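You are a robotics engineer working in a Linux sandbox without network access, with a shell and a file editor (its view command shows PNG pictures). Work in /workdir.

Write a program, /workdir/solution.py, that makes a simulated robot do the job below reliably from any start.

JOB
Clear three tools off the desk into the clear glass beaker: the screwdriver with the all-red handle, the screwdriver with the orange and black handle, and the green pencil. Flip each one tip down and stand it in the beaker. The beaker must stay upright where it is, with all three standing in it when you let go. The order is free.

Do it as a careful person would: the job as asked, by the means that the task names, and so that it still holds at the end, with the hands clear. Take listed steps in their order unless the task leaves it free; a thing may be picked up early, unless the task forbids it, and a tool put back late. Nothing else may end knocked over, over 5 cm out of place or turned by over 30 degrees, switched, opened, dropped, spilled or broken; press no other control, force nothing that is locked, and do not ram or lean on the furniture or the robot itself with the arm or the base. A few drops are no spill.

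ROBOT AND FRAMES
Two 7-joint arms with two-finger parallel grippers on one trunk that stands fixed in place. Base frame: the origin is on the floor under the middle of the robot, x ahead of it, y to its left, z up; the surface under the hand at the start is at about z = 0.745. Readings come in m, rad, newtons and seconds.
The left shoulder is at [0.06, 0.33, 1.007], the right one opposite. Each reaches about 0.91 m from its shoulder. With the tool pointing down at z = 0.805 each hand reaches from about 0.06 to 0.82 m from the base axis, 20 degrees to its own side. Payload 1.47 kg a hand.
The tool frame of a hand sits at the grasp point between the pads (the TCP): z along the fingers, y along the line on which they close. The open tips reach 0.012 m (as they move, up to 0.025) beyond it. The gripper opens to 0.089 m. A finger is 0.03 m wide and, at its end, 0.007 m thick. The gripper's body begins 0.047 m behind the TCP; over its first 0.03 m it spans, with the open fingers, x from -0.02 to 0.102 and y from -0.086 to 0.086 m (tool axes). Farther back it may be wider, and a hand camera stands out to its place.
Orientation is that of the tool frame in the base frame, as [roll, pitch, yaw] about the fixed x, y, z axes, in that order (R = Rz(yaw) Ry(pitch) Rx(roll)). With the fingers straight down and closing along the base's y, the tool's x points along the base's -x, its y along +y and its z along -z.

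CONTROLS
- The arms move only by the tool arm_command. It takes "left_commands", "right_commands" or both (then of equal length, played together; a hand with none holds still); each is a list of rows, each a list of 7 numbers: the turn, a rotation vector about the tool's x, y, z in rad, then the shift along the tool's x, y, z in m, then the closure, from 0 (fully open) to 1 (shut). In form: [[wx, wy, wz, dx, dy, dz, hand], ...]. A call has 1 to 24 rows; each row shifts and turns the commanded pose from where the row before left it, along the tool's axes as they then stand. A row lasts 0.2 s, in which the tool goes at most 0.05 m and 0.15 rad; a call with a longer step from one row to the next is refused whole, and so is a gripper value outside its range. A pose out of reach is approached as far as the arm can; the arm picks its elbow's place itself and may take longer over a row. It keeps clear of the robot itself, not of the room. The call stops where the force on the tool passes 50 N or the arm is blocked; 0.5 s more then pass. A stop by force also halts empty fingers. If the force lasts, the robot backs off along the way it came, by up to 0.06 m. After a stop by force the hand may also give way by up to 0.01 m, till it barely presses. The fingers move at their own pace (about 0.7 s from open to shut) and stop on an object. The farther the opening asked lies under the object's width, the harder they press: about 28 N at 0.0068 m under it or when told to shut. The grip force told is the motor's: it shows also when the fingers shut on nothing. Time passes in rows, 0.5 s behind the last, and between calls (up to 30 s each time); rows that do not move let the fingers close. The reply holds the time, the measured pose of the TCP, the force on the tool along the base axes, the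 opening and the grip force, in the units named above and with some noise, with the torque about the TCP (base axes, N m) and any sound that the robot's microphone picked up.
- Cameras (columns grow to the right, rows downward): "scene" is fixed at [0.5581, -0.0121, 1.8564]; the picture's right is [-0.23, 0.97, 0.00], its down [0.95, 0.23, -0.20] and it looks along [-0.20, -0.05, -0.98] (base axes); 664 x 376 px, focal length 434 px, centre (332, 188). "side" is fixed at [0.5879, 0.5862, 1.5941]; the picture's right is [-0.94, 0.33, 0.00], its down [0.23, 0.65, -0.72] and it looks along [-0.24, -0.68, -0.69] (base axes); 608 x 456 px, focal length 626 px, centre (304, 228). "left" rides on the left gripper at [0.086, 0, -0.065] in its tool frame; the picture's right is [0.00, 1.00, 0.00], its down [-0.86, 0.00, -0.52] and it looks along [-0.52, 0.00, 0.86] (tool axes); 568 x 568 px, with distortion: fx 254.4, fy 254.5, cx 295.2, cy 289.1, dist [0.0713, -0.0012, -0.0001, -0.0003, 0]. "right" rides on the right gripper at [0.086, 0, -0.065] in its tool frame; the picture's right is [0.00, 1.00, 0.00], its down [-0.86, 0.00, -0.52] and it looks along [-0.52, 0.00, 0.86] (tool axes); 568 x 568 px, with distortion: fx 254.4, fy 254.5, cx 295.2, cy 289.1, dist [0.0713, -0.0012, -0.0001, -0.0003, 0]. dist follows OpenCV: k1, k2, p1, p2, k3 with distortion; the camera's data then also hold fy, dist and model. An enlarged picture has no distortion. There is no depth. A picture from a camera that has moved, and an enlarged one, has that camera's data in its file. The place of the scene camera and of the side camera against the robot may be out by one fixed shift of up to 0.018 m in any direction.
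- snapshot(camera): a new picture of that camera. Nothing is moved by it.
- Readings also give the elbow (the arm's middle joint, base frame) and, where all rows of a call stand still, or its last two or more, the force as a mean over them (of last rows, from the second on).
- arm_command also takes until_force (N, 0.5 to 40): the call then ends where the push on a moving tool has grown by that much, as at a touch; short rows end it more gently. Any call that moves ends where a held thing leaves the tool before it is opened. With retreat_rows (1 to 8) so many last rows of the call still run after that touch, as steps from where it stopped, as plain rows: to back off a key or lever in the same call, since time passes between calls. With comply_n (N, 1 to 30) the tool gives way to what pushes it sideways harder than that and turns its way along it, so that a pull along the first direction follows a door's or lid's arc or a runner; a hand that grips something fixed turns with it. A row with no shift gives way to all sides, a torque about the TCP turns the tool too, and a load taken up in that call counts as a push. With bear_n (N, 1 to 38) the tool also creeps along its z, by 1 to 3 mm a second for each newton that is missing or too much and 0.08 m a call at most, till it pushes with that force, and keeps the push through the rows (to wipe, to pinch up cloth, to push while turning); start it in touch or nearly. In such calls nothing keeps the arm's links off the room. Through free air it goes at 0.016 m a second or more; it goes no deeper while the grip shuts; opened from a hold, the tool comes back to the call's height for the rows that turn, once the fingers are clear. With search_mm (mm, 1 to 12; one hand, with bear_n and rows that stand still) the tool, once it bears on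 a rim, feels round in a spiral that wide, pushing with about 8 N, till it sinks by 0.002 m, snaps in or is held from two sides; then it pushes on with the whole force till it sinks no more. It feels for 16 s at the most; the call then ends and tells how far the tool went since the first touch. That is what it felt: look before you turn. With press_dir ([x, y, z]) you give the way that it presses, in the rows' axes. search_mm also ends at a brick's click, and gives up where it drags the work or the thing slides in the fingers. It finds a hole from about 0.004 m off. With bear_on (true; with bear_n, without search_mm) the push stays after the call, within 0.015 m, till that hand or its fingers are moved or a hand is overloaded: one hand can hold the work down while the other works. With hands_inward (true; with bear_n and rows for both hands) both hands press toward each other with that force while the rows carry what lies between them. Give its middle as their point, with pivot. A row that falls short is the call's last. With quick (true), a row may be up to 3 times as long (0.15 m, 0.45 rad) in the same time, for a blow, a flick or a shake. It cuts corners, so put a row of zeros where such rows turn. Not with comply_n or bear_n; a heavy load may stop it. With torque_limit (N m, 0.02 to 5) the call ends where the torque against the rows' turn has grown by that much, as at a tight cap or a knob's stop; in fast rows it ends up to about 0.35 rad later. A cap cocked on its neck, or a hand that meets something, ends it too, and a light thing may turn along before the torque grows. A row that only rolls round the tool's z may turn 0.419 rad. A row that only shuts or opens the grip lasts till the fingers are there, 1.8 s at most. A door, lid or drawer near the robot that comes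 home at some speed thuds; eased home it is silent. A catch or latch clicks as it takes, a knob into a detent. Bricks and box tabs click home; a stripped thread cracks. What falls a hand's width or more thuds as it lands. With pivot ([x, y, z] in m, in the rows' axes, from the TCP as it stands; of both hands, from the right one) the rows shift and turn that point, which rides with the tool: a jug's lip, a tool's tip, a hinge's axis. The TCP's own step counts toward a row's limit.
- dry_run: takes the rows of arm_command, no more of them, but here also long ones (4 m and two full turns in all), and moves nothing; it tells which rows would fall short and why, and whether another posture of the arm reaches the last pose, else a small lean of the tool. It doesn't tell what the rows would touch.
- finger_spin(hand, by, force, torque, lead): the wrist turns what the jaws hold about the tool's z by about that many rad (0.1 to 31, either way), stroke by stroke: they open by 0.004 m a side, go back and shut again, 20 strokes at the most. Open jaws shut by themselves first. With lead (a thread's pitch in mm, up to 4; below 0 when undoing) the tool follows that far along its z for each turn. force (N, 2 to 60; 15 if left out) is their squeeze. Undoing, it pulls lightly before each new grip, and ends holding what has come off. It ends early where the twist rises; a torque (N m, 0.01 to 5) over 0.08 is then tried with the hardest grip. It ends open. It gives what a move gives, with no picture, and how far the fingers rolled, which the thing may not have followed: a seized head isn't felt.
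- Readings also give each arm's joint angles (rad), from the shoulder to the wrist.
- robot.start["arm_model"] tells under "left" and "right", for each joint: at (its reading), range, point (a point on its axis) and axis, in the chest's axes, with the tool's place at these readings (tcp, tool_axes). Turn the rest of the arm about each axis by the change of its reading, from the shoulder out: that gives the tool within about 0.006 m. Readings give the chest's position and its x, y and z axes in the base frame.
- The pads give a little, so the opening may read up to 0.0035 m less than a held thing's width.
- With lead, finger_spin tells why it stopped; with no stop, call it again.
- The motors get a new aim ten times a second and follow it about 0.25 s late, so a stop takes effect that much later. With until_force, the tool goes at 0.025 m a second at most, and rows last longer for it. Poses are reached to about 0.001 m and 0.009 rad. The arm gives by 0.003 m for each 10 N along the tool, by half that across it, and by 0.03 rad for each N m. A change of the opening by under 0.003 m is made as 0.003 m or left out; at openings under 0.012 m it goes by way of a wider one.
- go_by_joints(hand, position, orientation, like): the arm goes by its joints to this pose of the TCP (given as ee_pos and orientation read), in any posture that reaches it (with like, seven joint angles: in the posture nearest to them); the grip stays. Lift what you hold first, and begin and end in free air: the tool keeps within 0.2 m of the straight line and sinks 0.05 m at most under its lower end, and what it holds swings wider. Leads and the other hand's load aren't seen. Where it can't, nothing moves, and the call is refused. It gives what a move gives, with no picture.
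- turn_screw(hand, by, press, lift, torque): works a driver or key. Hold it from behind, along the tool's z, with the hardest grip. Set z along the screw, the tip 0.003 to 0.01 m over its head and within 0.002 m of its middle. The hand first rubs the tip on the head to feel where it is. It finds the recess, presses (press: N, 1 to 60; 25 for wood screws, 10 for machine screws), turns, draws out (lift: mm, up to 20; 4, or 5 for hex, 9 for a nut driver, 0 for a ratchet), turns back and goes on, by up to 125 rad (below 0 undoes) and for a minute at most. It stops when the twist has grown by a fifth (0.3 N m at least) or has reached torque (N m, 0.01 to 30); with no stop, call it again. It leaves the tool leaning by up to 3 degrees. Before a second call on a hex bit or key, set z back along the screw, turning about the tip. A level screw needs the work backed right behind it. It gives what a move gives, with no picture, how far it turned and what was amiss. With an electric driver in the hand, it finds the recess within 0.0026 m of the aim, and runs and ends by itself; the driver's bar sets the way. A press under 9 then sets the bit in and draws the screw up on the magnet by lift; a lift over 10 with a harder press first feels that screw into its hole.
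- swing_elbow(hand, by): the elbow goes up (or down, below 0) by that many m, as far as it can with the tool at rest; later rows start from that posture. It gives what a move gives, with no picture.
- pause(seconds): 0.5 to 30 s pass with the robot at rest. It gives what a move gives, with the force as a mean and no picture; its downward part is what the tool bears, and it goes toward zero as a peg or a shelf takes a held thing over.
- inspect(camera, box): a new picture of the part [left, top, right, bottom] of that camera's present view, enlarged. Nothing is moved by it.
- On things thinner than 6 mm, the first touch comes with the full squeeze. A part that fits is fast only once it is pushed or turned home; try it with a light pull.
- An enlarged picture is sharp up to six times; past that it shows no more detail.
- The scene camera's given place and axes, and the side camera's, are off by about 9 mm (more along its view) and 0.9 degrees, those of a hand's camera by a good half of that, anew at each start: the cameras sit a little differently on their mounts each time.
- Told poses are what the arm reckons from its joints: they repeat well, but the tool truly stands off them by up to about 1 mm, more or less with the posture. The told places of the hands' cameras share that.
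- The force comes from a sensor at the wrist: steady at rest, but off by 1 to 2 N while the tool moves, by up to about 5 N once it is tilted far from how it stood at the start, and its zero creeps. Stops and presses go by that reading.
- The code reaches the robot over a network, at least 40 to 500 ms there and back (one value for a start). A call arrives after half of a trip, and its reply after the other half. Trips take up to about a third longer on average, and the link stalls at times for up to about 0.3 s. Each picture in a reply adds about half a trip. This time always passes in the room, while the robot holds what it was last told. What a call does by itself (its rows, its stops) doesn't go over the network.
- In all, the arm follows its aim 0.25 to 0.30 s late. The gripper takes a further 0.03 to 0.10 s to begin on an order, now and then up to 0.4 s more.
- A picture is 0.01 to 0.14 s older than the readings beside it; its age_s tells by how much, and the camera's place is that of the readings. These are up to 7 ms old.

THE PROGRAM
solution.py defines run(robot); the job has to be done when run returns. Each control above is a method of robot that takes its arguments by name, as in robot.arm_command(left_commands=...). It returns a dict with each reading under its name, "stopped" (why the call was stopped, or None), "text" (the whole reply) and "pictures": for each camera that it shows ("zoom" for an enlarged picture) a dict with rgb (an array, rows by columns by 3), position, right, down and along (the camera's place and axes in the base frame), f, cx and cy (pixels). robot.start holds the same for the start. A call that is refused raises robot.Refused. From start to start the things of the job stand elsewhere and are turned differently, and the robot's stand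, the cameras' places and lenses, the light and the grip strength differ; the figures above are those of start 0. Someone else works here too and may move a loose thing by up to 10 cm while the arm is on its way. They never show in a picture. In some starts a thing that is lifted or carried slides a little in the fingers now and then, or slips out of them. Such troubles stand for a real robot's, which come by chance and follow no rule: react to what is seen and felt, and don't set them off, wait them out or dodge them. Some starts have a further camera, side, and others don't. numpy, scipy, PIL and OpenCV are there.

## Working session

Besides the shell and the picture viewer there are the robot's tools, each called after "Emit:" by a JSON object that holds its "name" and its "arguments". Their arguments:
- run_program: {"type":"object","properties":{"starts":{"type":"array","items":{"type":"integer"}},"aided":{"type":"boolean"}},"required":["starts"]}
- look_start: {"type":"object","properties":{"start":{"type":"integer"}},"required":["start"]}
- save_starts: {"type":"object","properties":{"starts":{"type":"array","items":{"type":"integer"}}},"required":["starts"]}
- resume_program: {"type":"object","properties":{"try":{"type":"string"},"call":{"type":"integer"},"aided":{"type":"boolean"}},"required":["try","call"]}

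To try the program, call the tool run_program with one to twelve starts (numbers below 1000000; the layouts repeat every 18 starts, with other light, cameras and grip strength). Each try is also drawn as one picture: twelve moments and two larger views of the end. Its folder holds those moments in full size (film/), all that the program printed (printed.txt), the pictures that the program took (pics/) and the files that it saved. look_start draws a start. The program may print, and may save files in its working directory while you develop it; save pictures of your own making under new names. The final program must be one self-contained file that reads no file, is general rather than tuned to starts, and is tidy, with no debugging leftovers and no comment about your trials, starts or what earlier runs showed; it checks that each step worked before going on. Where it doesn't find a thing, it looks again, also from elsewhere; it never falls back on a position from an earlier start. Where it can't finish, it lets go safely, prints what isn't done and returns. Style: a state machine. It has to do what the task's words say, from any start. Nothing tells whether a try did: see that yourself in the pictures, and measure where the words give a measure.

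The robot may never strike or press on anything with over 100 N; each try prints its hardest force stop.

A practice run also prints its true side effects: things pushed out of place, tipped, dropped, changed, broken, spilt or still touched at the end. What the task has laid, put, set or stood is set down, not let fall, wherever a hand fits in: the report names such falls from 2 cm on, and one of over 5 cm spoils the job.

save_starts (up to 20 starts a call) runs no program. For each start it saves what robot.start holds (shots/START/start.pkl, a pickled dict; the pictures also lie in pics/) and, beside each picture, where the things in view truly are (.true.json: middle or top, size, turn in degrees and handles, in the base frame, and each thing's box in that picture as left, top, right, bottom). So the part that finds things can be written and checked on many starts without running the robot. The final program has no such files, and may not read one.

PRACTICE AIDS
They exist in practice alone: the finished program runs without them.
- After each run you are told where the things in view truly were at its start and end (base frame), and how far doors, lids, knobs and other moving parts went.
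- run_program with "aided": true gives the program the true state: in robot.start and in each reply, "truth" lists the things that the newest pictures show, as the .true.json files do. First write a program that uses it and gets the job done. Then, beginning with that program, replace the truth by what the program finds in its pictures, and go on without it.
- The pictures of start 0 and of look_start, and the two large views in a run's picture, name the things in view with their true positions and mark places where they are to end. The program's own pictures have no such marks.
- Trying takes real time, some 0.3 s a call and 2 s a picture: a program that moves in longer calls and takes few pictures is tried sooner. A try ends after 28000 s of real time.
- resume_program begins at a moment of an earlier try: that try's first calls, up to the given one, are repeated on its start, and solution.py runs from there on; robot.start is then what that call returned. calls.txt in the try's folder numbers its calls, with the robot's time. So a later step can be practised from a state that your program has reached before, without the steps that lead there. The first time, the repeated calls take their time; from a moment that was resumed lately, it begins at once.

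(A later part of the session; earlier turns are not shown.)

View /workdir/runs/008_start0/film.png

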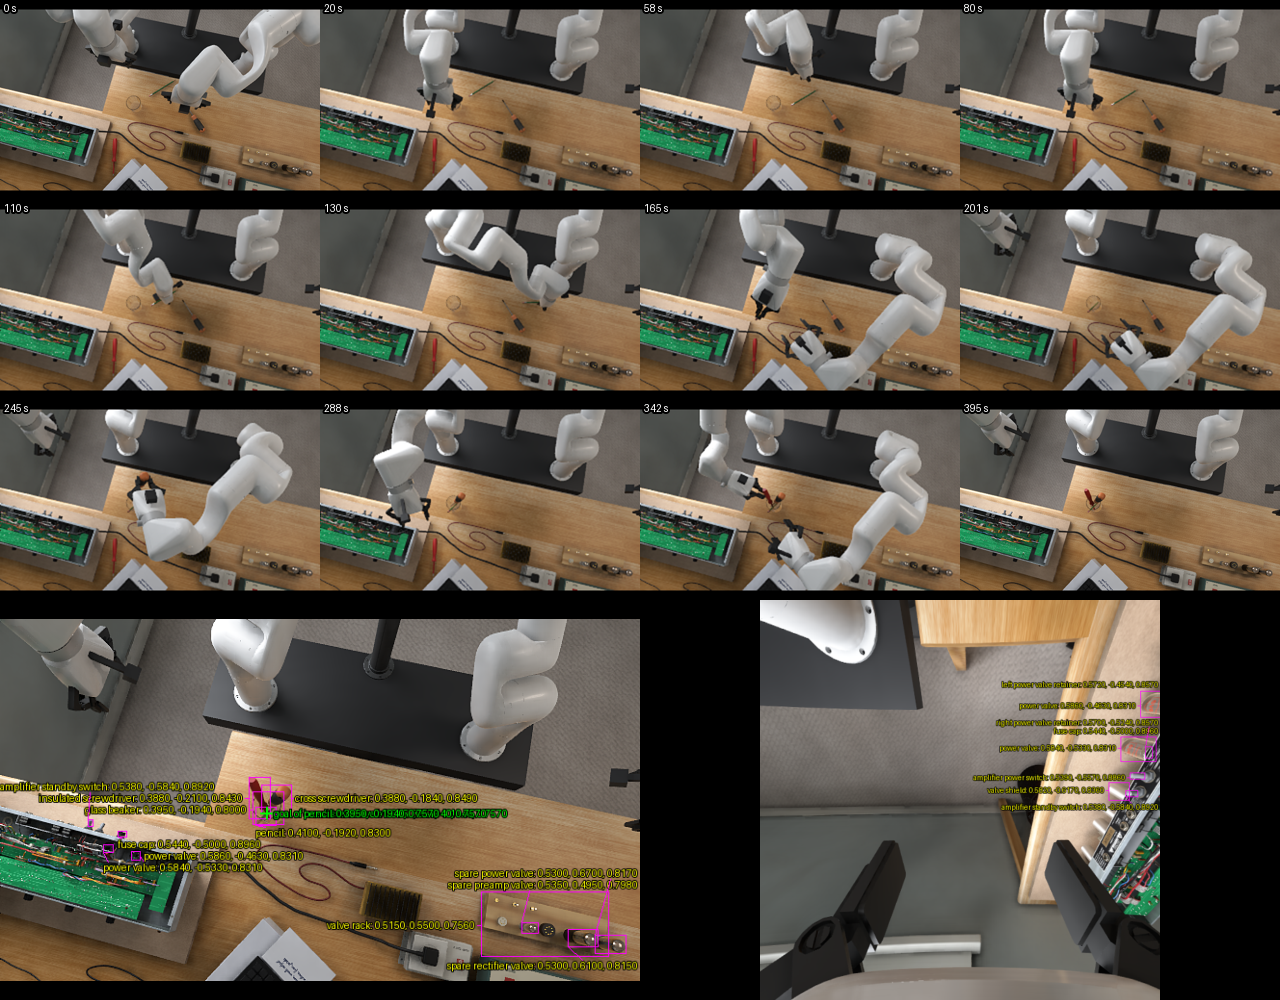

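```bash
cd /workdir && ls . src dev runs && wc -l src/*.py && cat src/a_geometry.py src/b_tools.py src/c_arm.py
```

```text
.:
dev
pics
runs
shots
solution.py
src
start0

dev:
base.py
build.sh
cal.pkl
common.py
debug.py
exp1.py
exp1b.py
exp2.py
exp3.py
kin.py
list.py
m.png
m2.png
mont.py
scenes0.png
scenes1.png
scenes2.png
t1.py
t10.py
t11.py
t12.py
t13.py
t14.py
t15.py
t16.py
t17.py
t2.py
t3.py
t4.py
t5.py
t6.py
t7.py
t8.py
t9.py
vis.py

runs:
002_start0
003_start0
004_start0
005_start0
006_start1
006_start10
006_start14
006_start15
006_start17
006_start2
006_start3
006_start5
006_start7
007_start0
008_start0

src:
a_geometry.py
b_tools.py
c_arm.py
d_camera.py
e_finding.py
f_room.py
g_rig.py
h_planner.py
i_job.py
  122 src/a_geometry.py
   74 src/b_tools.py
  146 src/c_arm.py
  205 src/d_camera.py
  239 src/e_finding.py
   73 src/f_room.py
   92 src/g_rig.py
  364 src/h_planner.py
  400 src/i_job.py
 1715 total
"""Stands two screwdrivers and a pencil tip down in a glass beaker."""
import warnings
from dataclasses import dataclass
from functools import cache
from itertools import product

import cv2
import numpy as np
from scipy import ndimage
from scipy.optimize import least_squares
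from scipy.spatial.transform import Rotation

HANDS = ("left", "right")
UP = np.array([0.0, 0.0, 1.0])
DESK_Z = 0.745
FULL_GAP = 0.0887
CAMERA_IN_HAND = np.array([0.086, 0.0, -0.065])
CAMERA_AXES_IN_HAND = np.array([[0.0, -0.856, -0.517], [1.0, 0.0, 0.0], [0.0, -0.517, 0.856]])

BEAKER_RADIUS = 0.035
BEAKER_INSIDE = 0.0325
RIM_Z = DESK_Z + 0.11
FLOOR_Z = DESK_Z + 0.01


class Trouble(Exception):
    """A step did not work out; the state machine decides what comes next."""


# ------------------------------------------------------------------ geometry

def unit(v):
    v = np.asarray(v, float)
    return v / np.maximum(np.linalg.norm(v, axis=-1, keepdims=True), 1e-12)


def heading(azimuth, lean=np.pi / 2):
    """Unit vector that leans away from straight up towards the azimuth."""
    azimuth, lean = np.broadcast_arrays(azimuth, lean)
    return np.stack([np.sin(lean) * np.cos(azimuth), np.sin(lean) * np.sin(azimuth), np.cos(lean)], -1)


def frame(z, x):
    """Rotation with the given z axis and its x axis as near to x as possible."""
    z = unit(z)
    x = unit(x - z * np.sum(x * z, -1, keepdims=True))
    return np.stack([x, np.cross(z, x), z], -1)


def turn(axis, angle):
    skew = np.cross(np.eye(3), axis)
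    angle = np.asarray(angle, float)[..., None, None]
    return np.eye(3) + np.sin(angle) * skew + (1 - np.cos(angle)) * (skew @ skew)


def rotvec(matrix):
    return Rotation.from_matrix(matrix).as_rotvec()


def wrap(angle):
    return (angle + np.pi) % (2 * np.pi) - np.pi


@dataclass
class Pose:
    """A frame (or a stack of frames) in the base frame."""
    p: np.ndarray
    R: np.ndarray

    def __getitem__(self, index):
        return Pose(self.p[index], self.R[index])

    def shifted(self, by):
        return Pose(self.p + by, self.R)

    def place(self, points):
        return self.p[..., None, :] + points @ np.swapaxes(self.R, -1, -2)

    def towards(self, other, share):
        swing = Rotation.from_rotvec(share * rotvec(self.R.T @ other.R)).as_matrix()
        return Pose(self.p + share * (other.p - self.p), self.R @ swing)

    def steps_to(self, other, shift, angle):
        count = max(np.linalg.norm(other.p - self.p) / shift, np.linalg.norm(rotvec(self.R.T @ other.R)) / angle)
        count = max(1, int(np.ceil(count)))
        return [self.towards(other, (i + 1) / count) for i in range(count)]


def stacked(poses):
    return Pose(np.array([pose.p for pose in poses]), np.array([pose.R for pose in poses]))


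@dataclass
class Balls:
    """A body as a set of spheres; the centres may carry leading axes for many placements."""
    centres: np.ndarray
    radii: np.ndarray

    def __add__(self, other):
        return Balls(np.concatenate([self.centres, other.centres], -2), np.concatenate([self.radii, other.radii]))

    def __getitem__(self, which):
        return Balls(self.centres[..., which, :], self.radii[which])

    def at(self, pose):
        return Balls(pose.place(self.centres), self.radii)

    def gap_to(self, other):
        """Smallest distance to one fixed set of spheres, for each placement."""
        if not len(other.radii):
            return np.ones(self.centres.shape[:-2])
        flat = self.centres.reshape(-1, 3).astype(np.float32)
        fixed = other.centres.astype(np.float32)
        nearest = np.empty(len(flat), np.float32)
        for i in range(0, len(flat), 20000):
            part = flat[i:i + 20000]
            squares = (fixed ** 2).sum(1)[:, None] + (part ** 2).sum(1) - 2 * fixed @ part.T
            nearest[i:i + 20000] = (np.sqrt(np.maximum(squares, 0)) - other.radii[:, None].astype(np.float32)).min(0)
        return (nearest.reshape(self.centres.shape[:-1]) - self.radii).min(-1)


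NO_BALLS = Balls(np.zeros((0, 3)), np.zeros(0))


# ------------------------------------------------------------------ the tools

GREEN, RED, ORANGE, PINK, DARK, PLAIN = range(6)


@dataclass(frozen=True)
class Kind:
    """One of the tools. Places on it are distances from its tip."""
    name: str
    places: tuple
    radii: tuple
    bands: tuple      # (from, to, colour); the first one tells this tool from other things
    grips: tuple      # where the fingers may take it
    width: float      # the opening that holds it
    rest: tuple       # height of its axis over the desk at the grip, and its slope, as it lies

    @property
    def length(self):
        return self.places[-1]

    def radius(self, place):
        return np.interp(place, self.places, self.radii)


PENCIL = Kind("green pencil", (0, 0.014, 0.173), (0.0006, 0.0036, 0.0036),
              ((0.0145, 0.150, GREEN), (0.151, 0.163, PLAIN), (0.164, 0.173, PINK)), (0.13, 0.15), 0.007, (0.0036, 0.0))
RED_DRIVER = Kind("red screwdriver", (0, 0.013, 0.071, 0.074, 0.080, 0.088, 0.096, 0.128, 0.155, 0.175, 0.191),
                  (0.002, 0.0033, 0.0035, 0.0105, 0.0108, 0.0075, 0.0075, 0.0108, 0.0115, 0.0103, 0.0065),
                  ((0.074, 0.191, RED), (0.014, 0.071, RED)), (0.14, 0.16), 0.023, (0.0105, 0.0))
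ORANGE_DRIVER = Kind("orange and black screwdriver", (0, 0.006, 0.098, 0.100, 0.124, 0.150, 0.187, 0.198, 0.203),
                     (0.0015, 0.003, 0.003, 0.012, 0.0128, 0.0165, 0.0165, 0.014, 0.008),
                     ((0.100, 0.124, ORANGE), (0.124, 0.187, DARK), (0.187, 0.203, ORANGE), (0.0, 0.097, PLAIN)),
                     (0.152, 0.168), 0.033, (0.015, 0.045))
KINDS = (PENCIL, ORANGE_DRIVER, RED_DRIVER)


@dataclass
class Rod:
    """A tool's place (or a stack of places): its tip, and the direction from there to its end."""
    kind: Kind
    tip: np.ndarray
    axis: np.ndarray

    def __getitem__(self, index):
        return Rod(self.kind, self.tip[index], self.axis[index])

    def points(self, places):
        return self.tip[..., None, :] + np.asarray(places)[:, None] * self.axis[..., None, :]

    def grip(self):
        return self.tip + np.mean(self.kind.grips) * self.axis

    def balls(self, step=0.007):
        places = np.arange(0.002, self.kind.length - 0.002, step)
        return Balls(self.points(places), self.kind.radius(places))

    def at(self, pose):
        return Rod(self.kind, pose.p + pose.R @ self.tip, pose.R @ self.axis)

    def seen_from(self, pose):
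        return Rod(self.kind, (self.tip - pose.p) @ pose.R, self.axis @ pose.R)

    def distance_to(self, other):
        ends = (0, self.kind.length)
        return np.linalg.norm(self.points(ends) - other.points(ends), axis=-1).max()


def lying(kind, grip, yaw):
    """The tool at rest on the desk, with the middle of its grip over the given place."""
    axis = heading(yaw, np.pi / 2 - kind.rest[1])
    grip = grip * [1, 1, 0] + (DESK_Z + kind.rest[0]) * UP
    return Rod(kind, grip - np.mean(kind.grips) * axis, axis)


# ------------------------------------------------------------------ the robot's body

def finger_reach(gap):
    """How far the finger tips stand beyond the TCP; they swing forward as they shut."""
    return np.sqrt(0.055 ** 2 - (gap / 2 - 0.009) ** 2) - 0.030


def hand_balls(gap):
    """The gripper and its camera in the tool frame; the first FINGER_BALLS are the finger plates."""
    tip, half = finger_reach(gap), gap / 2
    rows = [(x, side * (half + out), tip - back, radius) for side in (-1, 1) for x in (-0.01, 0.0, 0.01)
            for out, back, radius in ((0.004, 0.005, 0.006), (0.007, 0.017, 0.0075), (0.007, 0.029, 0.0075))]
    for side in (-1, 1):
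        knuckle, back = 0.0435 + 0.39 * gap, 0.069 + 0.17 * gap
        rows += [(x, side * (half + 0.007), tip - 0.045, 0.011) for x in (-0.006, 0.006)]
        rows += [(0, side * (half + 0.023), tip - 0.059, 0.011), (0, side * knuckle, tip - back, 0.011),
                 (0, side * (knuckle / 2 + 0.02), -0.074, 0.012), (0, side * 0.026, -0.072, 0.027),
                 (0, side * 0.021, -0.1, 0.031), (0, side * 0.012, -0.13, 0.038)]
        rows += [(x, side * y, -0.057, 0.011) for x in (-0.013, 0.013) for y in (0.013, 0.042)]
    rows += [(0, 0, -0.072, 0.027), (-0.043, 0, -0.1, 0.026), (0.046, 0, -0.117, 0.009), (0.06, 0, -0.108, 0.009),
             (0.074, 0, -0.098, 0.009), (0.092, 0, -0.078, 0.022), (0, 0, -0.165, 0.046), (0, 0, -0.205, 0.042),
             (0, 0, -0.245, 0.045)]
    rows = np.array(rows)
    return Balls(rows[:, :3], rows[:, 3])


FINGER_BALLS = 18


class Arm:
    """Kinematics of one arm, from the model that the robot gives."""

    def __init__(self, start, hand):
        model = start["arm_model"][hand]
        origin, axes = np.array(start["chest position"]), np.array(start["chest axes"])
        self.zero = np.array(model["at"])
        self.low, self.high = np.array(model["range"]).T
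        self.points = origin + np.array(model["point"]) @ axes
        self.axes = unit(np.array(model["axis"]) @ axes)
        self.tcp = origin + np.array(model["tcp"]) @ axes
        self.tool = Rotation.from_matrix((np.array(model["tool_axes"]) @ axes).T).as_matrix()
        upright, points, axes = self.forward(np.zeros((1, 7)))
        self.shoulder = points[0, 0]
        self.upper, self.fore = points[0, 3] - self.shoulder, points[0, 4] - points[0, 3]
        self.last, self.upright = upright.p[0] - points[0, 4], upright.R[0]
        self.signs = np.sign(axes[0].sum(1))

    def forward(self, joints):
        """Tool poses, and a point and the direction of each joint's axis, for rows of joint angles."""
        R, t = np.tile(np.eye(3), (len(joints), 1, 1)), np.zeros((len(joints), 3))
        points, axes = [], []
        for j in range(7):
            points.append(R @ self.points[j] + t)
            axes.append(R @ self.axes[j])
            R = R @ turn(self.axes[j], joints[:, j] - self.zero[j])
            t = points[-1] - R @ self.points[j]
        return Pose(R @ self.tcp + t, R @ self.tool), np.stack(points, 1), np.stack(axes, 1)

    def pose(self, joints):
        return self.forward(joints[None])[0][0]

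    def postures(self, pose, margin=0.2):
        """All sets of joint angles that reach the pose, in steps of the last joint (closed form)."""
        side = np.array([0.0, 1.0, 0.0])
        roll = np.tile(np.arange(self.low[6] + margin, self.high[6] - margin, 0.06), 2)
        branch = np.repeat([1.0, -1.0], len(roll) // 2)
        wrist_axes = pose.R @ self.upright.T @ turn(UP, -roll)
        reach = pose.p - wrist_axes @ self.last - self.shoulder
        a, b = np.linalg.norm(self.upper), np.linalg.norm(self.fore)
        cosine = ((reach ** 2).sum(1) - a * a - b * b) / (2 * a * b)
        bend = (np.arccos(np.clip(cosine, -1, 1)) + np.arctan2(self.upper[0], self.upper[2])
                - np.arctan2(self.fore[0], self.fore[2]))
        folded = self.upper + turn(side, bend) @ self.fore
        slant = bend - np.arctan2(folded[:, 0], folded[:, 2])
        along, hinge = unit(reach), wrist_axes[:, :, 1]
        share = (along * hinge).sum(1)
        across = hinge - share[:, None] * along
        swivel = -share / (np.linalg.norm(across, axis=1) * np.tan(slant) + 1e-12)
        across = unit(across)
        sine = branch * np.sqrt(np.maximum(1 - swivel ** 2, 0))
        out = swivel[:, None] * across + sine[:, None] * np.cross(along, across)
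        forearm = np.cos(slant)[:, None] * along + np.sin(slant)[:, None] * out
        elbow_axis = np.cross(along, out)
        fore_axes = np.stack([np.cross(elbow_axis, forearm), elbow_axis, forearm], -1)
        U, W = fore_axes @ turn(side, -bend), np.swapaxes(fore_axes, 1, 2) @ wrist_axes
        joints = np.stack([np.arctan2(U[:, 1, 2], U[:, 0, 2]), np.arccos(np.clip(U[:, 2, 2], -1, 1)),
                           np.arctan2(U[:, 2, 1], -U[:, 2, 0]), bend, np.arctan2(-W[:, 0, 1], W[:, 1, 1]),
                           np.arctan2(-W[:, 2, 0], W[:, 2, 2]), roll], 1)
        joints = joints[(np.abs(cosine) < 0.93) & (np.abs(swivel) < 1)]
        mirrored = wrap(joints * [1, -1, 1, 1, 1, 1, 1] + [np.pi, 0, np.pi, 0, 0, 0, 0])
        joints = np.concatenate([joints, mirrored]) * self.signs
        return joints[self.room_left(joints) > margin]

    def room_left(self, joints):
        return np.minimum(joints - self.low, self.high - joints).min(-1)

    def awkwardness(self, joints):
        """Low for a raised elbow, an unturned wrist and joints far from their ends."""
        near_end = np.maximum(0.6 - np.minimum(joints - self.low, self.high - joints), 0)
        return (0.25 * joints[:, 0] ** 2 + 0.6 * joints[:, 2] ** 2 + 0.1 * joints[:, 4] ** 2
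                + 1.5 * np.maximum(0.5 - joints[:, 5], 0) + 4 * (near_end ** 2).sum(1))

    def follow(self, joints, poses):
        """Joint angles (postures x poses x 7) along a tool path, and which postures get through."""
        track, fine = [], np.ones(len(joints), bool)
        for pose in poses:
            before = joints
            for _ in range(3):
                tool, points, axes = self.forward(joints)
                error = np.c_[pose.p - tool.p, 0.3 * rotvec(pose.R @ np.swapaxes(tool.R, 1, 2))]
                J = np.concatenate([np.cross(axes, tool.p[:, None] - points), 0.3 * axes], 2)
                damped = np.swapaxes(J, 1, 2) @ J + 1e-4 * np.eye(6)
                joints = joints + (J @ np.linalg.solve(damped, error[..., None]))[..., 0]
            fine &= ((np.linalg.norm(error, axis=1) < 0.002) & (self.room_left(joints) > 0.1)
                     & (np.abs(joints - before).max(1) < 0.35))
            track.append(joints)
        return np.stack(track, 1), fine

    def links(self, joints):
        """Tool poses and the spheres of the links; the first WRIST_BALLS lie beyond the forearm's bend."""
        tool, points, axes = self.forward(joints)
        shoulder, top, elbow, wrist = points[:, 0], points[:, 2], points[:, 3], points[:, 4]
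        knee = wrist + axes[:, 4] * ((elbow - wrist) * axes[:, 4]).sum(1, keepdims=True)
        neck = tool.p - 0.22 * tool.R[:, :, 2]
        chain = [(wrist, neck, 0.5, 0.05), (wrist, knee, 0.0, 0.062), (wrist, knee, 0.2, 0.055),
                 (wrist, knee, 0.4, 0.055), (wrist, knee, 0.6, 0.06), (wrist, knee, 0.8, 0.07),
                 (knee, elbow, 0.5, 0.08), (knee, elbow, 1.0, 0.085), (top, shoulder, 0.2, 0.07),
                 (top, shoulder, 0.5, 0.07), (top, shoulder, 0.8, 0.09)]
        centres = np.stack([a + share * (b - a) for a, b, share, _ in chain], 1)
        return tool, Balls(centres, np.array([link[3] for link in chain]))

    def column(self):
        drops = np.array([0.0, 0.06, 0.12, 0.18, 0.24])
        return Balls(self.shoulder - drops[:, None] * UP, np.array([0.1, 0.08, 0.065, 0.065, 0.07]))


WRIST_BALLS = 4


def in_view(gap):
    """The parts of a hand that stand in its own camera's way."""
    balls = hand_balls(gap)
    palm = Balls(np.array([[0.012, y, -0.066] for y in np.linspace(-0.045, 0.045, 7)]), np.full(7, 0.029))
    return balls[balls.centres[:, 0] < 0.04] + palm
```

```bash
cd /workdir && cat src/d_camera.py src/e_finding.py
```

```text
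# ------------------------------------------------------------------ pictures

def smoothstep(value, low, high):
    return np.clip((value - low) / (high - low), 0, 1)


class Lens:
    """What is learnt about one camera: how it sits on its mount and how it renders the desk's colour."""

    def __init__(self):
        self.offset = np.zeros(6)
        self.wood = np.array([0.24, 0.38, 5.27], np.float32)


class Picture:
    """An image with its camera's data, and the robot's body as it stood at that time."""

    def __init__(self, data, lens, body=NO_BALLS, own=NO_BALLS):
        self.rgb = np.asarray(data["rgb"])[..., :3]
        self.lens, self.body, self.own = lens, body, own
        self.told = Pose(np.array(data["position"], float),
                         Rotation.from_matrix(np.array([data["right"], data["down"], data["along"]]).T).as_matrix())
        self.focal = np.array([data["f"], data.get("fy", data["f"])], float)
        self.centre = np.array([data["cx"], data["cy"]], float) - 0.5
        self.radial = np.asarray(data["dist"], float)[:2] if "dist" in data else np.zeros(2)
        self.size = np.array(self.rgb.shape[1::-1])
        self.maps = {}

    def camera(self, offset=None):
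        offset = self.lens.offset if offset is None else offset
        return Pose(self.told.p + self.told.R @ offset[:3], self.told.R @ Rotation.from_rotvec(offset[3:]).as_matrix())

    def stretch(self, flat):
        square = np.minimum((flat ** 2).sum(-1, keepdims=True), 9)
        return 1 + square * (self.radial[0] + square * self.radial[1])

    def project(self, points):
        camera = self.camera()
        local = (points - camera.p) @ camera.R
        flat = local[..., :2] / np.maximum(local[..., 2:], 1e-4)
        return self.centre + self.focal * flat * self.stretch(flat)

    def rays(self, pixels, offset=None):
        flat = seen = (pixels - self.centre) / self.focal
        for _ in range(6):
            flat = seen / self.stretch(flat)
        camera = self.camera(offset)
        return camera.p, np.concatenate([flat, np.ones_like(flat[..., :1])], -1) @ camera.R.T

    def on_plane(self, pixels, height, offset=None):
        eye, rays = self.rays(pixels, offset)
        return eye + rays * (height - eye[2]) / np.minimum(rays[..., 2:], -1e-6)

    def inside(self, pixels, border=1):
        return ((pixels >= border) & (pixels <= self.size - 1 - border)).all(-1)

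    def sample(self, image, points):
        return look_up(image, self.project(points))

    def sees(self, points, others=NO_BALLS):
        """Which points lie in the picture with nothing known in front of them."""
        return self.inside(self.project(points)) & ~hidden(self.camera().p, points, self.body + self.own + others)

    def uncovered(self):
        """1 where the camera's own hand is not in the way."""
        if "uncovered" not in self.maps:
            grid = np.stack(np.meshgrid(np.arange(2, self.size[0], 4), np.arange(2, self.size[1], 4)), -1)
            eye, rays = self.rays(grid.astype(float))
            covered = hidden(eye, eye + unit(rays), Balls(self.own.centres, self.own.radii + 0.004))
            self.maps["uncovered"] = cv2.resize((~covered).astype(np.float32), tuple(self.size))
        return self.maps["uncovered"]

    def shades(self):
        """Log ratios red to green and green to blue, and the log brightness."""
        if "shades" not in self.maps:
            red, green, blue = np.moveaxis(np.log(cv2.GaussianBlur(self.rgb.astype(np.float32), (0, 0), 0.6) + 6), 2, 0)
            self.maps["shades"] = red - green, green - blue, np.maximum(red, green)
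        return self.maps["shades"]

    def tints(self):
        """The shades as differences from those of the desk."""
        return np.stack(self.shades(), -1) - self.lens.wood

    def wood(self):
        """1 where the picture shows bare wood."""
        warm, yellow, light = np.moveaxis(self.tints(), 2, 0)
        wood = (warm > -0.13) & (warm < 0.25) & (yellow > -0.22) & (yellow < 0.42) & (light > -1.3)
        return cv2.morphologyEx(wood.astype(np.uint8), cv2.MORPH_OPEN, np.ones((3, 3), np.uint8)) * self.uncovered()

    def colours(self, blur):
        """How green, red, orange, pink and dark each pixel is, and its tints, smoothed by so many pixels."""
        if blur not in self.maps:
            tints = self.tints()
            warm, yellow, light = np.moveaxis(tints, 2, 0)
            cues = np.stack([
                smoothstep(yellow - warm, 0.1, 0.4) * smoothstep(-warm, 0.1, 0.25) * smoothstep(warm, -1.3, -0.95),
                smoothstep(warm, 0.3, 0.65) * smoothstep(-yellow, -0.2, 0.0),
                smoothstep(warm, 0.06, 0.2) * smoothstep(-warm, -0.8, -0.55) * smoothstep(yellow, -0.25, -0.12)
                * smoothstep(-yellow, -0.6, -0.4),
                smoothstep(warm - yellow, 0.17, 0.32) * smoothstep(warm, -0.1, 0.02) * smoothstep(-warm, -0.6, -0.4),
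                smoothstep(-light, 0.35, 0.9) * smoothstep(-warm, -0.15, 0.05)], -1)
            images = cues, tints * np.array([1, 1, 0.6], np.float32)
            self.maps[blur] = [cv2.GaussianBlur(image, (0, 0), blur) if blur else image for image in images]
        return self.maps[blur]


def look_up(image, pixels):
    """The image's values at these pixels (at least two axes of them); zero outside."""
    flat = np.clip(pixels, -10, 1e4).astype(np.float32).reshape(len(pixels), -1, 2)
    return cv2.remap(image, flat, None, cv2.INTER_LINEAR).reshape(pixels.shape[:-1] + image.shape[2:])


def hidden(eye, points, balls):
    """Which points have one of the spheres between them and the eye."""
    rays = points - eye
    length = np.linalg.norm(rays, axis=-1, keepdims=True)
    centres = balls.centres - eye
    along = (rays / length) @ centres.T
    return ((along > 0) & (along < length) & ((centres ** 2).sum(1) - along ** 2 < balls.radii ** 2)).any(-1)


def plane_grid(low, high, step, height):
    x, y = np.meshgrid(np.arange(low[0], high[0], step), np.arange(low[1], high[1], step), indexing="ij")
    return np.stack([x, y, np.full_like(x, height)], -1)


def grain_map(picture, grid):
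    """The wood's grain as seen from straight above, and where the picture shows bare wood."""
    warm, yellow, light = picture.shades()
    wood = ((warm > 0.08) & (warm < 0.6) & (yellow > 0.1) & (light > 4.2) & (light < 5.54)).astype(np.float32)
    valid = picture.sample(wood * picture.uncovered(), grid) > 0.9
    valid &= picture.camera().p[2] - DESK_Z > 0.65 * np.linalg.norm(grid - picture.camera().p, axis=-1)
    grey = picture.sample(np.log(picture.rgb.astype(np.float32).mean(2) + 6), grid)
    weight = valid.astype(np.float32)
    mean = cv2.GaussianBlur(grey * weight, (0, 0), 3) / (cv2.GaussianBlur(weight, (0, 0), 3) + 1e-6)
    return np.clip(cv2.GaussianBlur((grey - mean) * weight, (0, 0), 0.7), -0.08, 0.08), valid


def grain_matches(first, second, reach, half=22):
    """Patches of one grain map found again in another: place, shift, and a matrix of how sure the shift is."""
    found = []
    both = cv2.blur((first[1] & second[1]).astype(np.float32), (2 * half + 1,) * 2)
    edge = half + reach
    for i in range(edge, both.shape[0] - edge, half):
        for j in range(edge, both.shape[1] - edge, half):
            if both[i, j] < 0.9:
                continue
            match = cv2.matchTemplate(second[0][i - edge:i + edge + 1, j - edge:j + edge + 1],
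                                      first[0][i - half:i + half + 1, j - half:j + half + 1], cv2.TM_CCOEFF_NORMED)
            a, b = np.unravel_index(np.argmax(match), match.shape)
            if match[a, b] < 0.55 or min(a, b) == 0 or max(a, b) == 2 * reach:
                continue
            m = match[a - 1:a + 2, b - 1:b + 2].astype(float)
            slope = np.array([m[2, 1] - m[0, 1], m[1, 2] - m[1, 0]]) / 2
            twist = (m[0, 2] + m[2, 0] - m[0, 0] - m[2, 2]) / 4
            curve = np.array([[2 * m[1, 1] - m[0, 1] - m[2, 1], twist], [twist, 2 * m[1, 1] - m[1, 0] - m[1, 2]]])
            if np.linalg.eigvalsh(curve)[0] > 0.004:
                shift = np.array([a, b]) - reach + np.clip(np.linalg.solve(curve, slope), -1, 1)
                found.append(((i, j), shift, np.linalg.cholesky(curve).T))
    return found


def calibrate(pictures, lenses):
    """Finds the mounts' offsets that make the desk's grain agree between all pictures."""
    step = 0.0013
    grid = plane_grid((0.15, -0.42), (0.62, 0.62), step, DESK_Z)
    spread = np.tile([0.005] * 3 + [0.009] * 3, len(lenses))
    count = 0
    for reach in (22, 8, 4):
        maps = [grain_map(picture, grid) for picture in pictures]
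        pairs = []
        for a, first in enumerate(pictures):
            for b, second in enumerate(pictures[:a]):
                found = grain_matches(maps[a], maps[b], reach)
                if found:
                    here = np.array([grid[place] for place, _, _ in found])
                    there = here + step * np.array([[*shift, 0] for _, shift, _ in found])
                    pairs.append((first, first.project(here), second, second.project(there),
                                  np.array([sure for _, _, sure in found])))
        if not pairs:
            break

        def misfits(values):
            offsets = {id(lens): offset for lens, offset in zip(lenses, (values * spread).reshape(-1, 6))}
            parts = [0.5 * values]
            for first, here, second, there, sure in pairs:
                apart = (first.on_plane(here, DESK_Z, offsets[id(first.lens)])
                         - second.on_plane(there, DESK_Z, offsets[id(second.lens)]))
                parts.append((sure @ apart[:, :2, None]).ravel() / (0.25 * step))
            return np.concatenate(parts)

        values = np.concatenate([lens.offset for lens in lenses]) / spread
        values = least_squares(misfits, values, loss="soft_l1").x
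        fit = least_squares(misfits, values, loss="cauchy")
        for lens, offset in zip(lenses, (fit.x * spread).reshape(-1, 6)):
            lens.offset = offset
        count = int((np.abs(fit.fun[len(spread):]) < 1).sum() // 2)
    for lens in lenses:
        shades = [np.stack([picture.sample(shade, grid)[valid] for shade in picture.shades()], 1)
                  for picture, (_, valid) in zip(pictures, maps) if picture.lens is lens]
        if sum(map(len, shades)) > 1000:
            lens.wood = np.median(np.concatenate(shades), 0)
    return count


# ------------------------------------------------------------------ finding the tools

RANDOM = np.random.default_rng(1)


@cache
def probes(kind):
    """Where to compare a picture just inside and just outside the outlines of the tool's coloured bands.

    Rows of place, side (+-1, or 0 at a band's end), way out along the axis (at an end), colour, weight.
    """
    rows = []
    for number, (start, end, colour) in enumerate(kind.bands):
        count = max(3, round((end - start) / 0.009))
        weight = (0.5 if colour in (DARK, PLAIN) else 1.0) * (2.0 if colour == ORANGE else 1.0)
        for place in start + (np.arange(count) + 0.5) * (end - start) / count:
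            rows += [(place, side, 0, colour, weight) for side in (-1, 1)]
            if colour == GREEN:
                rows += [(place, side, 0, PLAIN, 0.3) for side in (-1, 1)]
        for place, way in ((start, -1), (end, 1)):
            inner = any(band[2] == colour and abs(band[(1 - way) // 2] - place) < 0.005
                        for band in kind.bands[:number] + kind.bands[number + 1:])
            if not inner and (colour != PLAIN or place in (0, kind.length)):
                rows.append((place, 0, way, colour, 2.5 * weight))
    place, side, way, colour, weight = np.array(rows).T
    return place, side, way, colour.astype(int), weight / weight.sum()


def probe_answers(rod, picture, blur):
    """For a stack of places of a tool: how well each probe agrees with the picture (1 at best)."""
    place, side, way, colour, _ = probes(rod.kind)
    radius = rod.kind.radius(place)
    centres, axis = rod.points(place), rod.axis[:, None]
    view = picture.camera().p - centres
    across = np.cross(axis, view[:, :1])
    distance, height = np.linalg.norm(view, axis=-1), np.linalg.norm(across, axis=-1)
    across = across / height[..., None]
    step = (1.3 + 1.2 * blur) * distance / picture.focal[0]
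    face = centres + (np.abs(way) * 0.8 * radius)[:, None] * np.cross(across, axis)
    along = (way * step * np.minimum(distance / height, 3))[..., None] * axis
    inner = picture.project(face + (side * np.maximum(radius - step, 0))[..., None] * across - along)
    outer = picture.project(face + (side * (radius + step))[..., None] * across + along)
    cues, tints = picture.colours(blur)
    plain, answers = colour == PLAIN, np.zeros(distance.shape)
    change = look_up(cues, inner[:, ~plain]) - look_up(cues, outer[:, ~plain])
    answers[:, ~plain] = change[:, np.arange(change.shape[1]), colour[~plain]]
    if plain.any():
        change = look_up(tints, inner[:, plain]) - look_up(tints, outer[:, plain])
        answers[:, plain] = np.tanh(np.linalg.norm(change, axis=-1) / 0.35)
    return answers * (picture.inside(inner) & picture.inside(outer))


def likeness(rod, pictures, blur=0):
    return sum(probe_answers(rod, picture, blur) @ probes(rod.kind)[4] for picture in pictures)


def evidence(rod, pictures, others=NO_BALLS):
    """For each picture: the share of the tool that should be in sight, and how well its colours are borne out."""
    place, _, _, colour, weight = probes(rod.kind)
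    weight = weight * (colour < PINK) / weight[colour < PINK].sum()
    shares, marks = [], []
    for picture in pictures:
        seen = weight * picture.sees(rod.points(place), others)
        shares.append(seen.sum())
        marks.append(probe_answers(rod[None], picture, 0)[0] @ seen / max(seen.sum(), 0.3))
    return np.array(shares), np.array(marks)


def quality(rod, pictures, others=NO_BALLS):
    """Near 0 where the tool is not; over GOOD where the better half of the pictures show it there."""
    shares, marks = evidence(rod, pictures, others)
    marks = np.sort(marks[shares > 0.25])
    return float(marks[len(marks) // 2:].mean()) if len(marks) else 0.0


GOOD = 0.4


def climb(score, size, blurs, count=140):
    """Maximises score(trials, blur) from a unit normal spread by the cross-entropy method."""
    mean, spread = np.zeros(size), np.eye(size)
    for blur in blurs:
        trials = mean + RANDOM.standard_normal((count, size)) @ np.linalg.cholesky(spread).T
        trials[0] = mean
        best = trials[np.argsort(-score(trials, blur))[:count // 8]]
        spread = 0.25 * spread + 0.75 * (best - mean).T @ (best - mean) / len(best) + 1e-6 * np.eye(size)
        mean = best.mean(0)
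    return mean


def fit_rod(guess, pictures, pivot, shifts, tilts, blurs=(3, 3, 3, 1.5, 1.5, 1.5, 0, 0, 0, 0, 0, 0)):
    """Moves the guess onto the tool in the pictures; shifts and tilts are rows of likely errors about the pivot."""
    shifts, tilts = np.array(shifts), np.array(tilts)

    def moved(values):
        axis = unit(guess.axis + values[..., 3:] @ tilts)
        return Rod(guess.kind, guess.tip + pivot * (guess.axis - axis) + values[..., :3] @ shifts, axis)

    return moved(climb(lambda trials, blur: likeness(moved(trials), pictures, blur) - 0.006 * (trials ** 2).sum(1),
                       5, blurs))


def fit_lying(guess, pictures, doubt=0.005):
    side = unit(np.cross(UP, guess.axis))
    level = lying(guess.kind, guess.grip(), np.arctan2(guess.axis[1], guess.axis[0]))
    return fit_rod(level, pictures, np.mean(guess.kind.grips) - 0.03,
                   [2 * doubt * level.axis, doubt * side, 0.001 * UP], [12 * doubt * side, 0.015 * UP])


def search_lying(kind, pictures):
    """Looks all over the pictures for the tool lying on the desk."""
    start, end, colour = kind.bands[0]
    yaws = np.arange(0, 2 * np.pi, np.pi / 30)
    guesses = []
    for picture in pictures:
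        cue = picture.colours(1.5)[0][..., colour] * picture.uncovered()
        count, labels = cv2.connectedComponents((cue > 0.3).astype(np.uint8))
        sizes = np.bincount(labels.ravel())
        seeds = []
        for label in np.argsort(-sizes[1:])[:25] + 1:
            pixels = np.argwhere(labels == label)[:, ::-1].astype(float)
            places = picture.on_plane(pixels, DESK_Z + kind.rest[0])
            if len(pixels) >= 12 and within_reach(places.mean(0)):
                seeds += [places.mean(0), *places[RANDOM.integers(len(places), size=3)]]
        if seeds:
            grips = np.array(seeds)[:, None] + (np.mean(kind.grips) - (start + end) / 2) * heading(yaws)
            trials = lying(kind, grips.reshape(-1, 3), np.tile(yaws, len(seeds)))
            guesses += [trials[i] for i in np.argsort(-likeness(trials, [picture], 3))[:12]]
    guesses.sort(key=lambda rod: -likeness(rod[None], pictures, 3)[0])
    distinct = []
    for guess in guesses:
        if len(distinct) < 4 and all(guess.distance_to(other) > 0.03 for other in distinct):
            distinct.append(guess)
    if not distinct:
        return None
    rod = max((fit_lying(guess, pictures, 0.008) for guess in distinct), key=lambda rod: likeness(rod[None], pictures))
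    middle = rod.tip + (start + end) / 2 * rod.axis
    reverse = Rod(kind, middle + (start + end) / 2 * rod.axis, -rod.axis)
    rod = max((fit_lying(guess, pictures, 0.003) for guess in (rod, reverse)),
              key=lambda rod: likeness(rod[None], pictures))
    return rod if quality(rod, pictures) > GOOD else None


def fit_held(guess, pose, pictures):
    """Finds where the tool now sits in the fingers; the guess and the result are in the tool frame."""
    rod, sideways = guess.at(pose), pose.R[:, 1]
    pivot, outward = -guess.tip @ guess.axis, np.cross(rod.axis, sideways)
    fits = [fit_rod(rod, pictures, pivot, [slide * rod.axis, 0.003 * outward, 0.001 * sideways],
                    [swing * outward, 0.015 * sideways])
            for slide, swing in ((0.004, 0.04), (0.02, 0.3))]
    return max(fits, key=lambda fit: likeness(fit[None], pictures) + 0.02 * (fit is fits[0])).seen_from(pose)


def search_standing(kind, beaker, pictures, guess=None):
    """The best match among the ways in which the tool can stand tip down in the beaker."""
    def spots(height):
        reach = BEAKER_INSIDE * np.sqrt(RANDOM.random((2500, 1)))
        return beaker + height * UP + reach * heading(RANDOM.uniform(0, 2 * np.pi, 2500))

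    tips = spots(0)
    trials = Rod(kind, tips, unit(spots(RIM_Z - FLOOR_Z) - tips))
    guesses = [trials[i] for i in np.argsort(-likeness(trials, pictures, 3))[:2]] + ([guess] if guess else [])
    fits = [fit_rod(rod, pictures, 0.1, np.diag([0.003, 0.003, 0.002]), 0.05 * np.eye(3)[:2]) for rod in guesses]
    return max(fits, key=lambda rod: likeness(rod[None], pictures))


def stands_in(rod, beaker):
    """Whether the tip is down on the beaker's floor and the tool leaves it through the rim."""
    ends = rod.points([0, (RIM_Z - rod.tip[2]) / max(rod.axis[2], 0.1)])
    return (np.linalg.norm(ends[:, :2] - beaker[:2], axis=1).max() < BEAKER_RADIUS + 0.003
            and abs(rod.tip[2] - FLOOR_Z) < 0.02)


def within_reach(place):
    return 0.1 < place[0] < 0.9 and abs(place[1]) < 0.7


# ------------------------------------------------------------------ finding the beaker

RIM_ANGLES = np.arange(0, 2 * np.pi, np.pi / 24)
RIM_RADIUS = 0.0342


def rim_points(centres, radius=RIM_RADIUS):
    return (centres * [1, 1, 0] + RIM_Z * UP)[..., None, :] + radius * heading(RIM_ANGLES)


def rim_answers(centres, picture, blur):
    """How much of a thin dark line the picture shows at each point of the rim, for a stack of beaker places."""
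    if ("rim", blur) not in picture.maps:
        light = picture.shades()[2]
        picture.maps["rim", blur] = cv2.GaussianBlur(light, (0, 0), blur) if blur else light
    light = picture.maps["rim", blur]
    ring = picture.project(rim_points(centres))
    tangent = unit(np.roll(ring, 1, -2) - np.roll(ring, -1, -2))
    step = (2.0 + 1.5 * blur) * tangent[..., ::-1] * [1, -1]
    dip = np.minimum(look_up(light, ring + step), look_up(light, ring - step)) - look_up(light, ring)
    coloured = look_up(picture.colours(0)[0], ring)[..., RED]
    return np.tanh(np.maximum(dip, 0) * (1 + blur) / 0.15) * (1 - coloured) * picture.inside(ring, 4)


def fit_beaker(guess, pictures, doubt=0.002):
    def moved(values):
        return guess + doubt * values @ np.eye(3)[:2]

    return moved(climb(lambda trials, blur: sum(rim_answers(moved(trials), picture, blur).mean(-1)
                                                for picture in pictures), 2, (1.5, 1.5, 0, 0, 0, 0), 80))


def beaker_quality(centre, pictures, others=NO_BALLS):
    marks = []
    for picture in pictures:
        seen = picture.sees(rim_points(centre), others)
        if seen.mean() > 0.3:
            marks.append(rim_answers(centre[None], picture, 0)[0][seen].sum() / max(seen.sum(), 0.6 * len(seen)))
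    return float(np.sort(marks)[len(marks) // 2:].mean()) if marks else 0.0


def search_beaker(pictures, low=(0.14, -0.5), high=(0.7, 0.5)):
    """Looks for the ring of the rim at its known height."""
    step = 0.0012
    grid = plane_grid(low, high, step, RIM_Z)
    away = np.hypot(*np.mgrid[-40:41, -40:41]) * step - RIM_RADIUS
    ring, flanks = np.exp(-(away / 0.0014) ** 2), np.exp(-((np.abs(away) - 0.006) / 0.003) ** 2)
    kernel = (ring / ring.sum() - flanks / flanks.sum()).astype(np.float32)
    votes = 0
    for picture in pictures:
        lines = cv2.morphologyEx(picture.shades()[2], cv2.MORPH_BLACKHAT, np.ones((5, 5), np.uint8))
        lines = np.tanh(lines / 0.2) * picture.uncovered() * (1 - picture.colours(0)[0][..., RED])
        votes = votes + np.maximum(cv2.filter2D(picture.sample(lines, grid), -1, kernel), 0) ** 1.5
    found = []
    for _ in range(4):
        i, j = np.unravel_index(np.argmax(votes), votes.shape)
        found.append(fit_beaker(grid[i, j] * [1, 1, 0] + FLOOR_Z * UP, pictures))
        votes[max(i - 8, 0):i + 9, max(j - 8, 0):j + 9] = 0
    centre = max(found, key=lambda centre: beaker_quality(centre, pictures))
    return centre if beaker_quality(centre, pictures) > GOOD else None
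```

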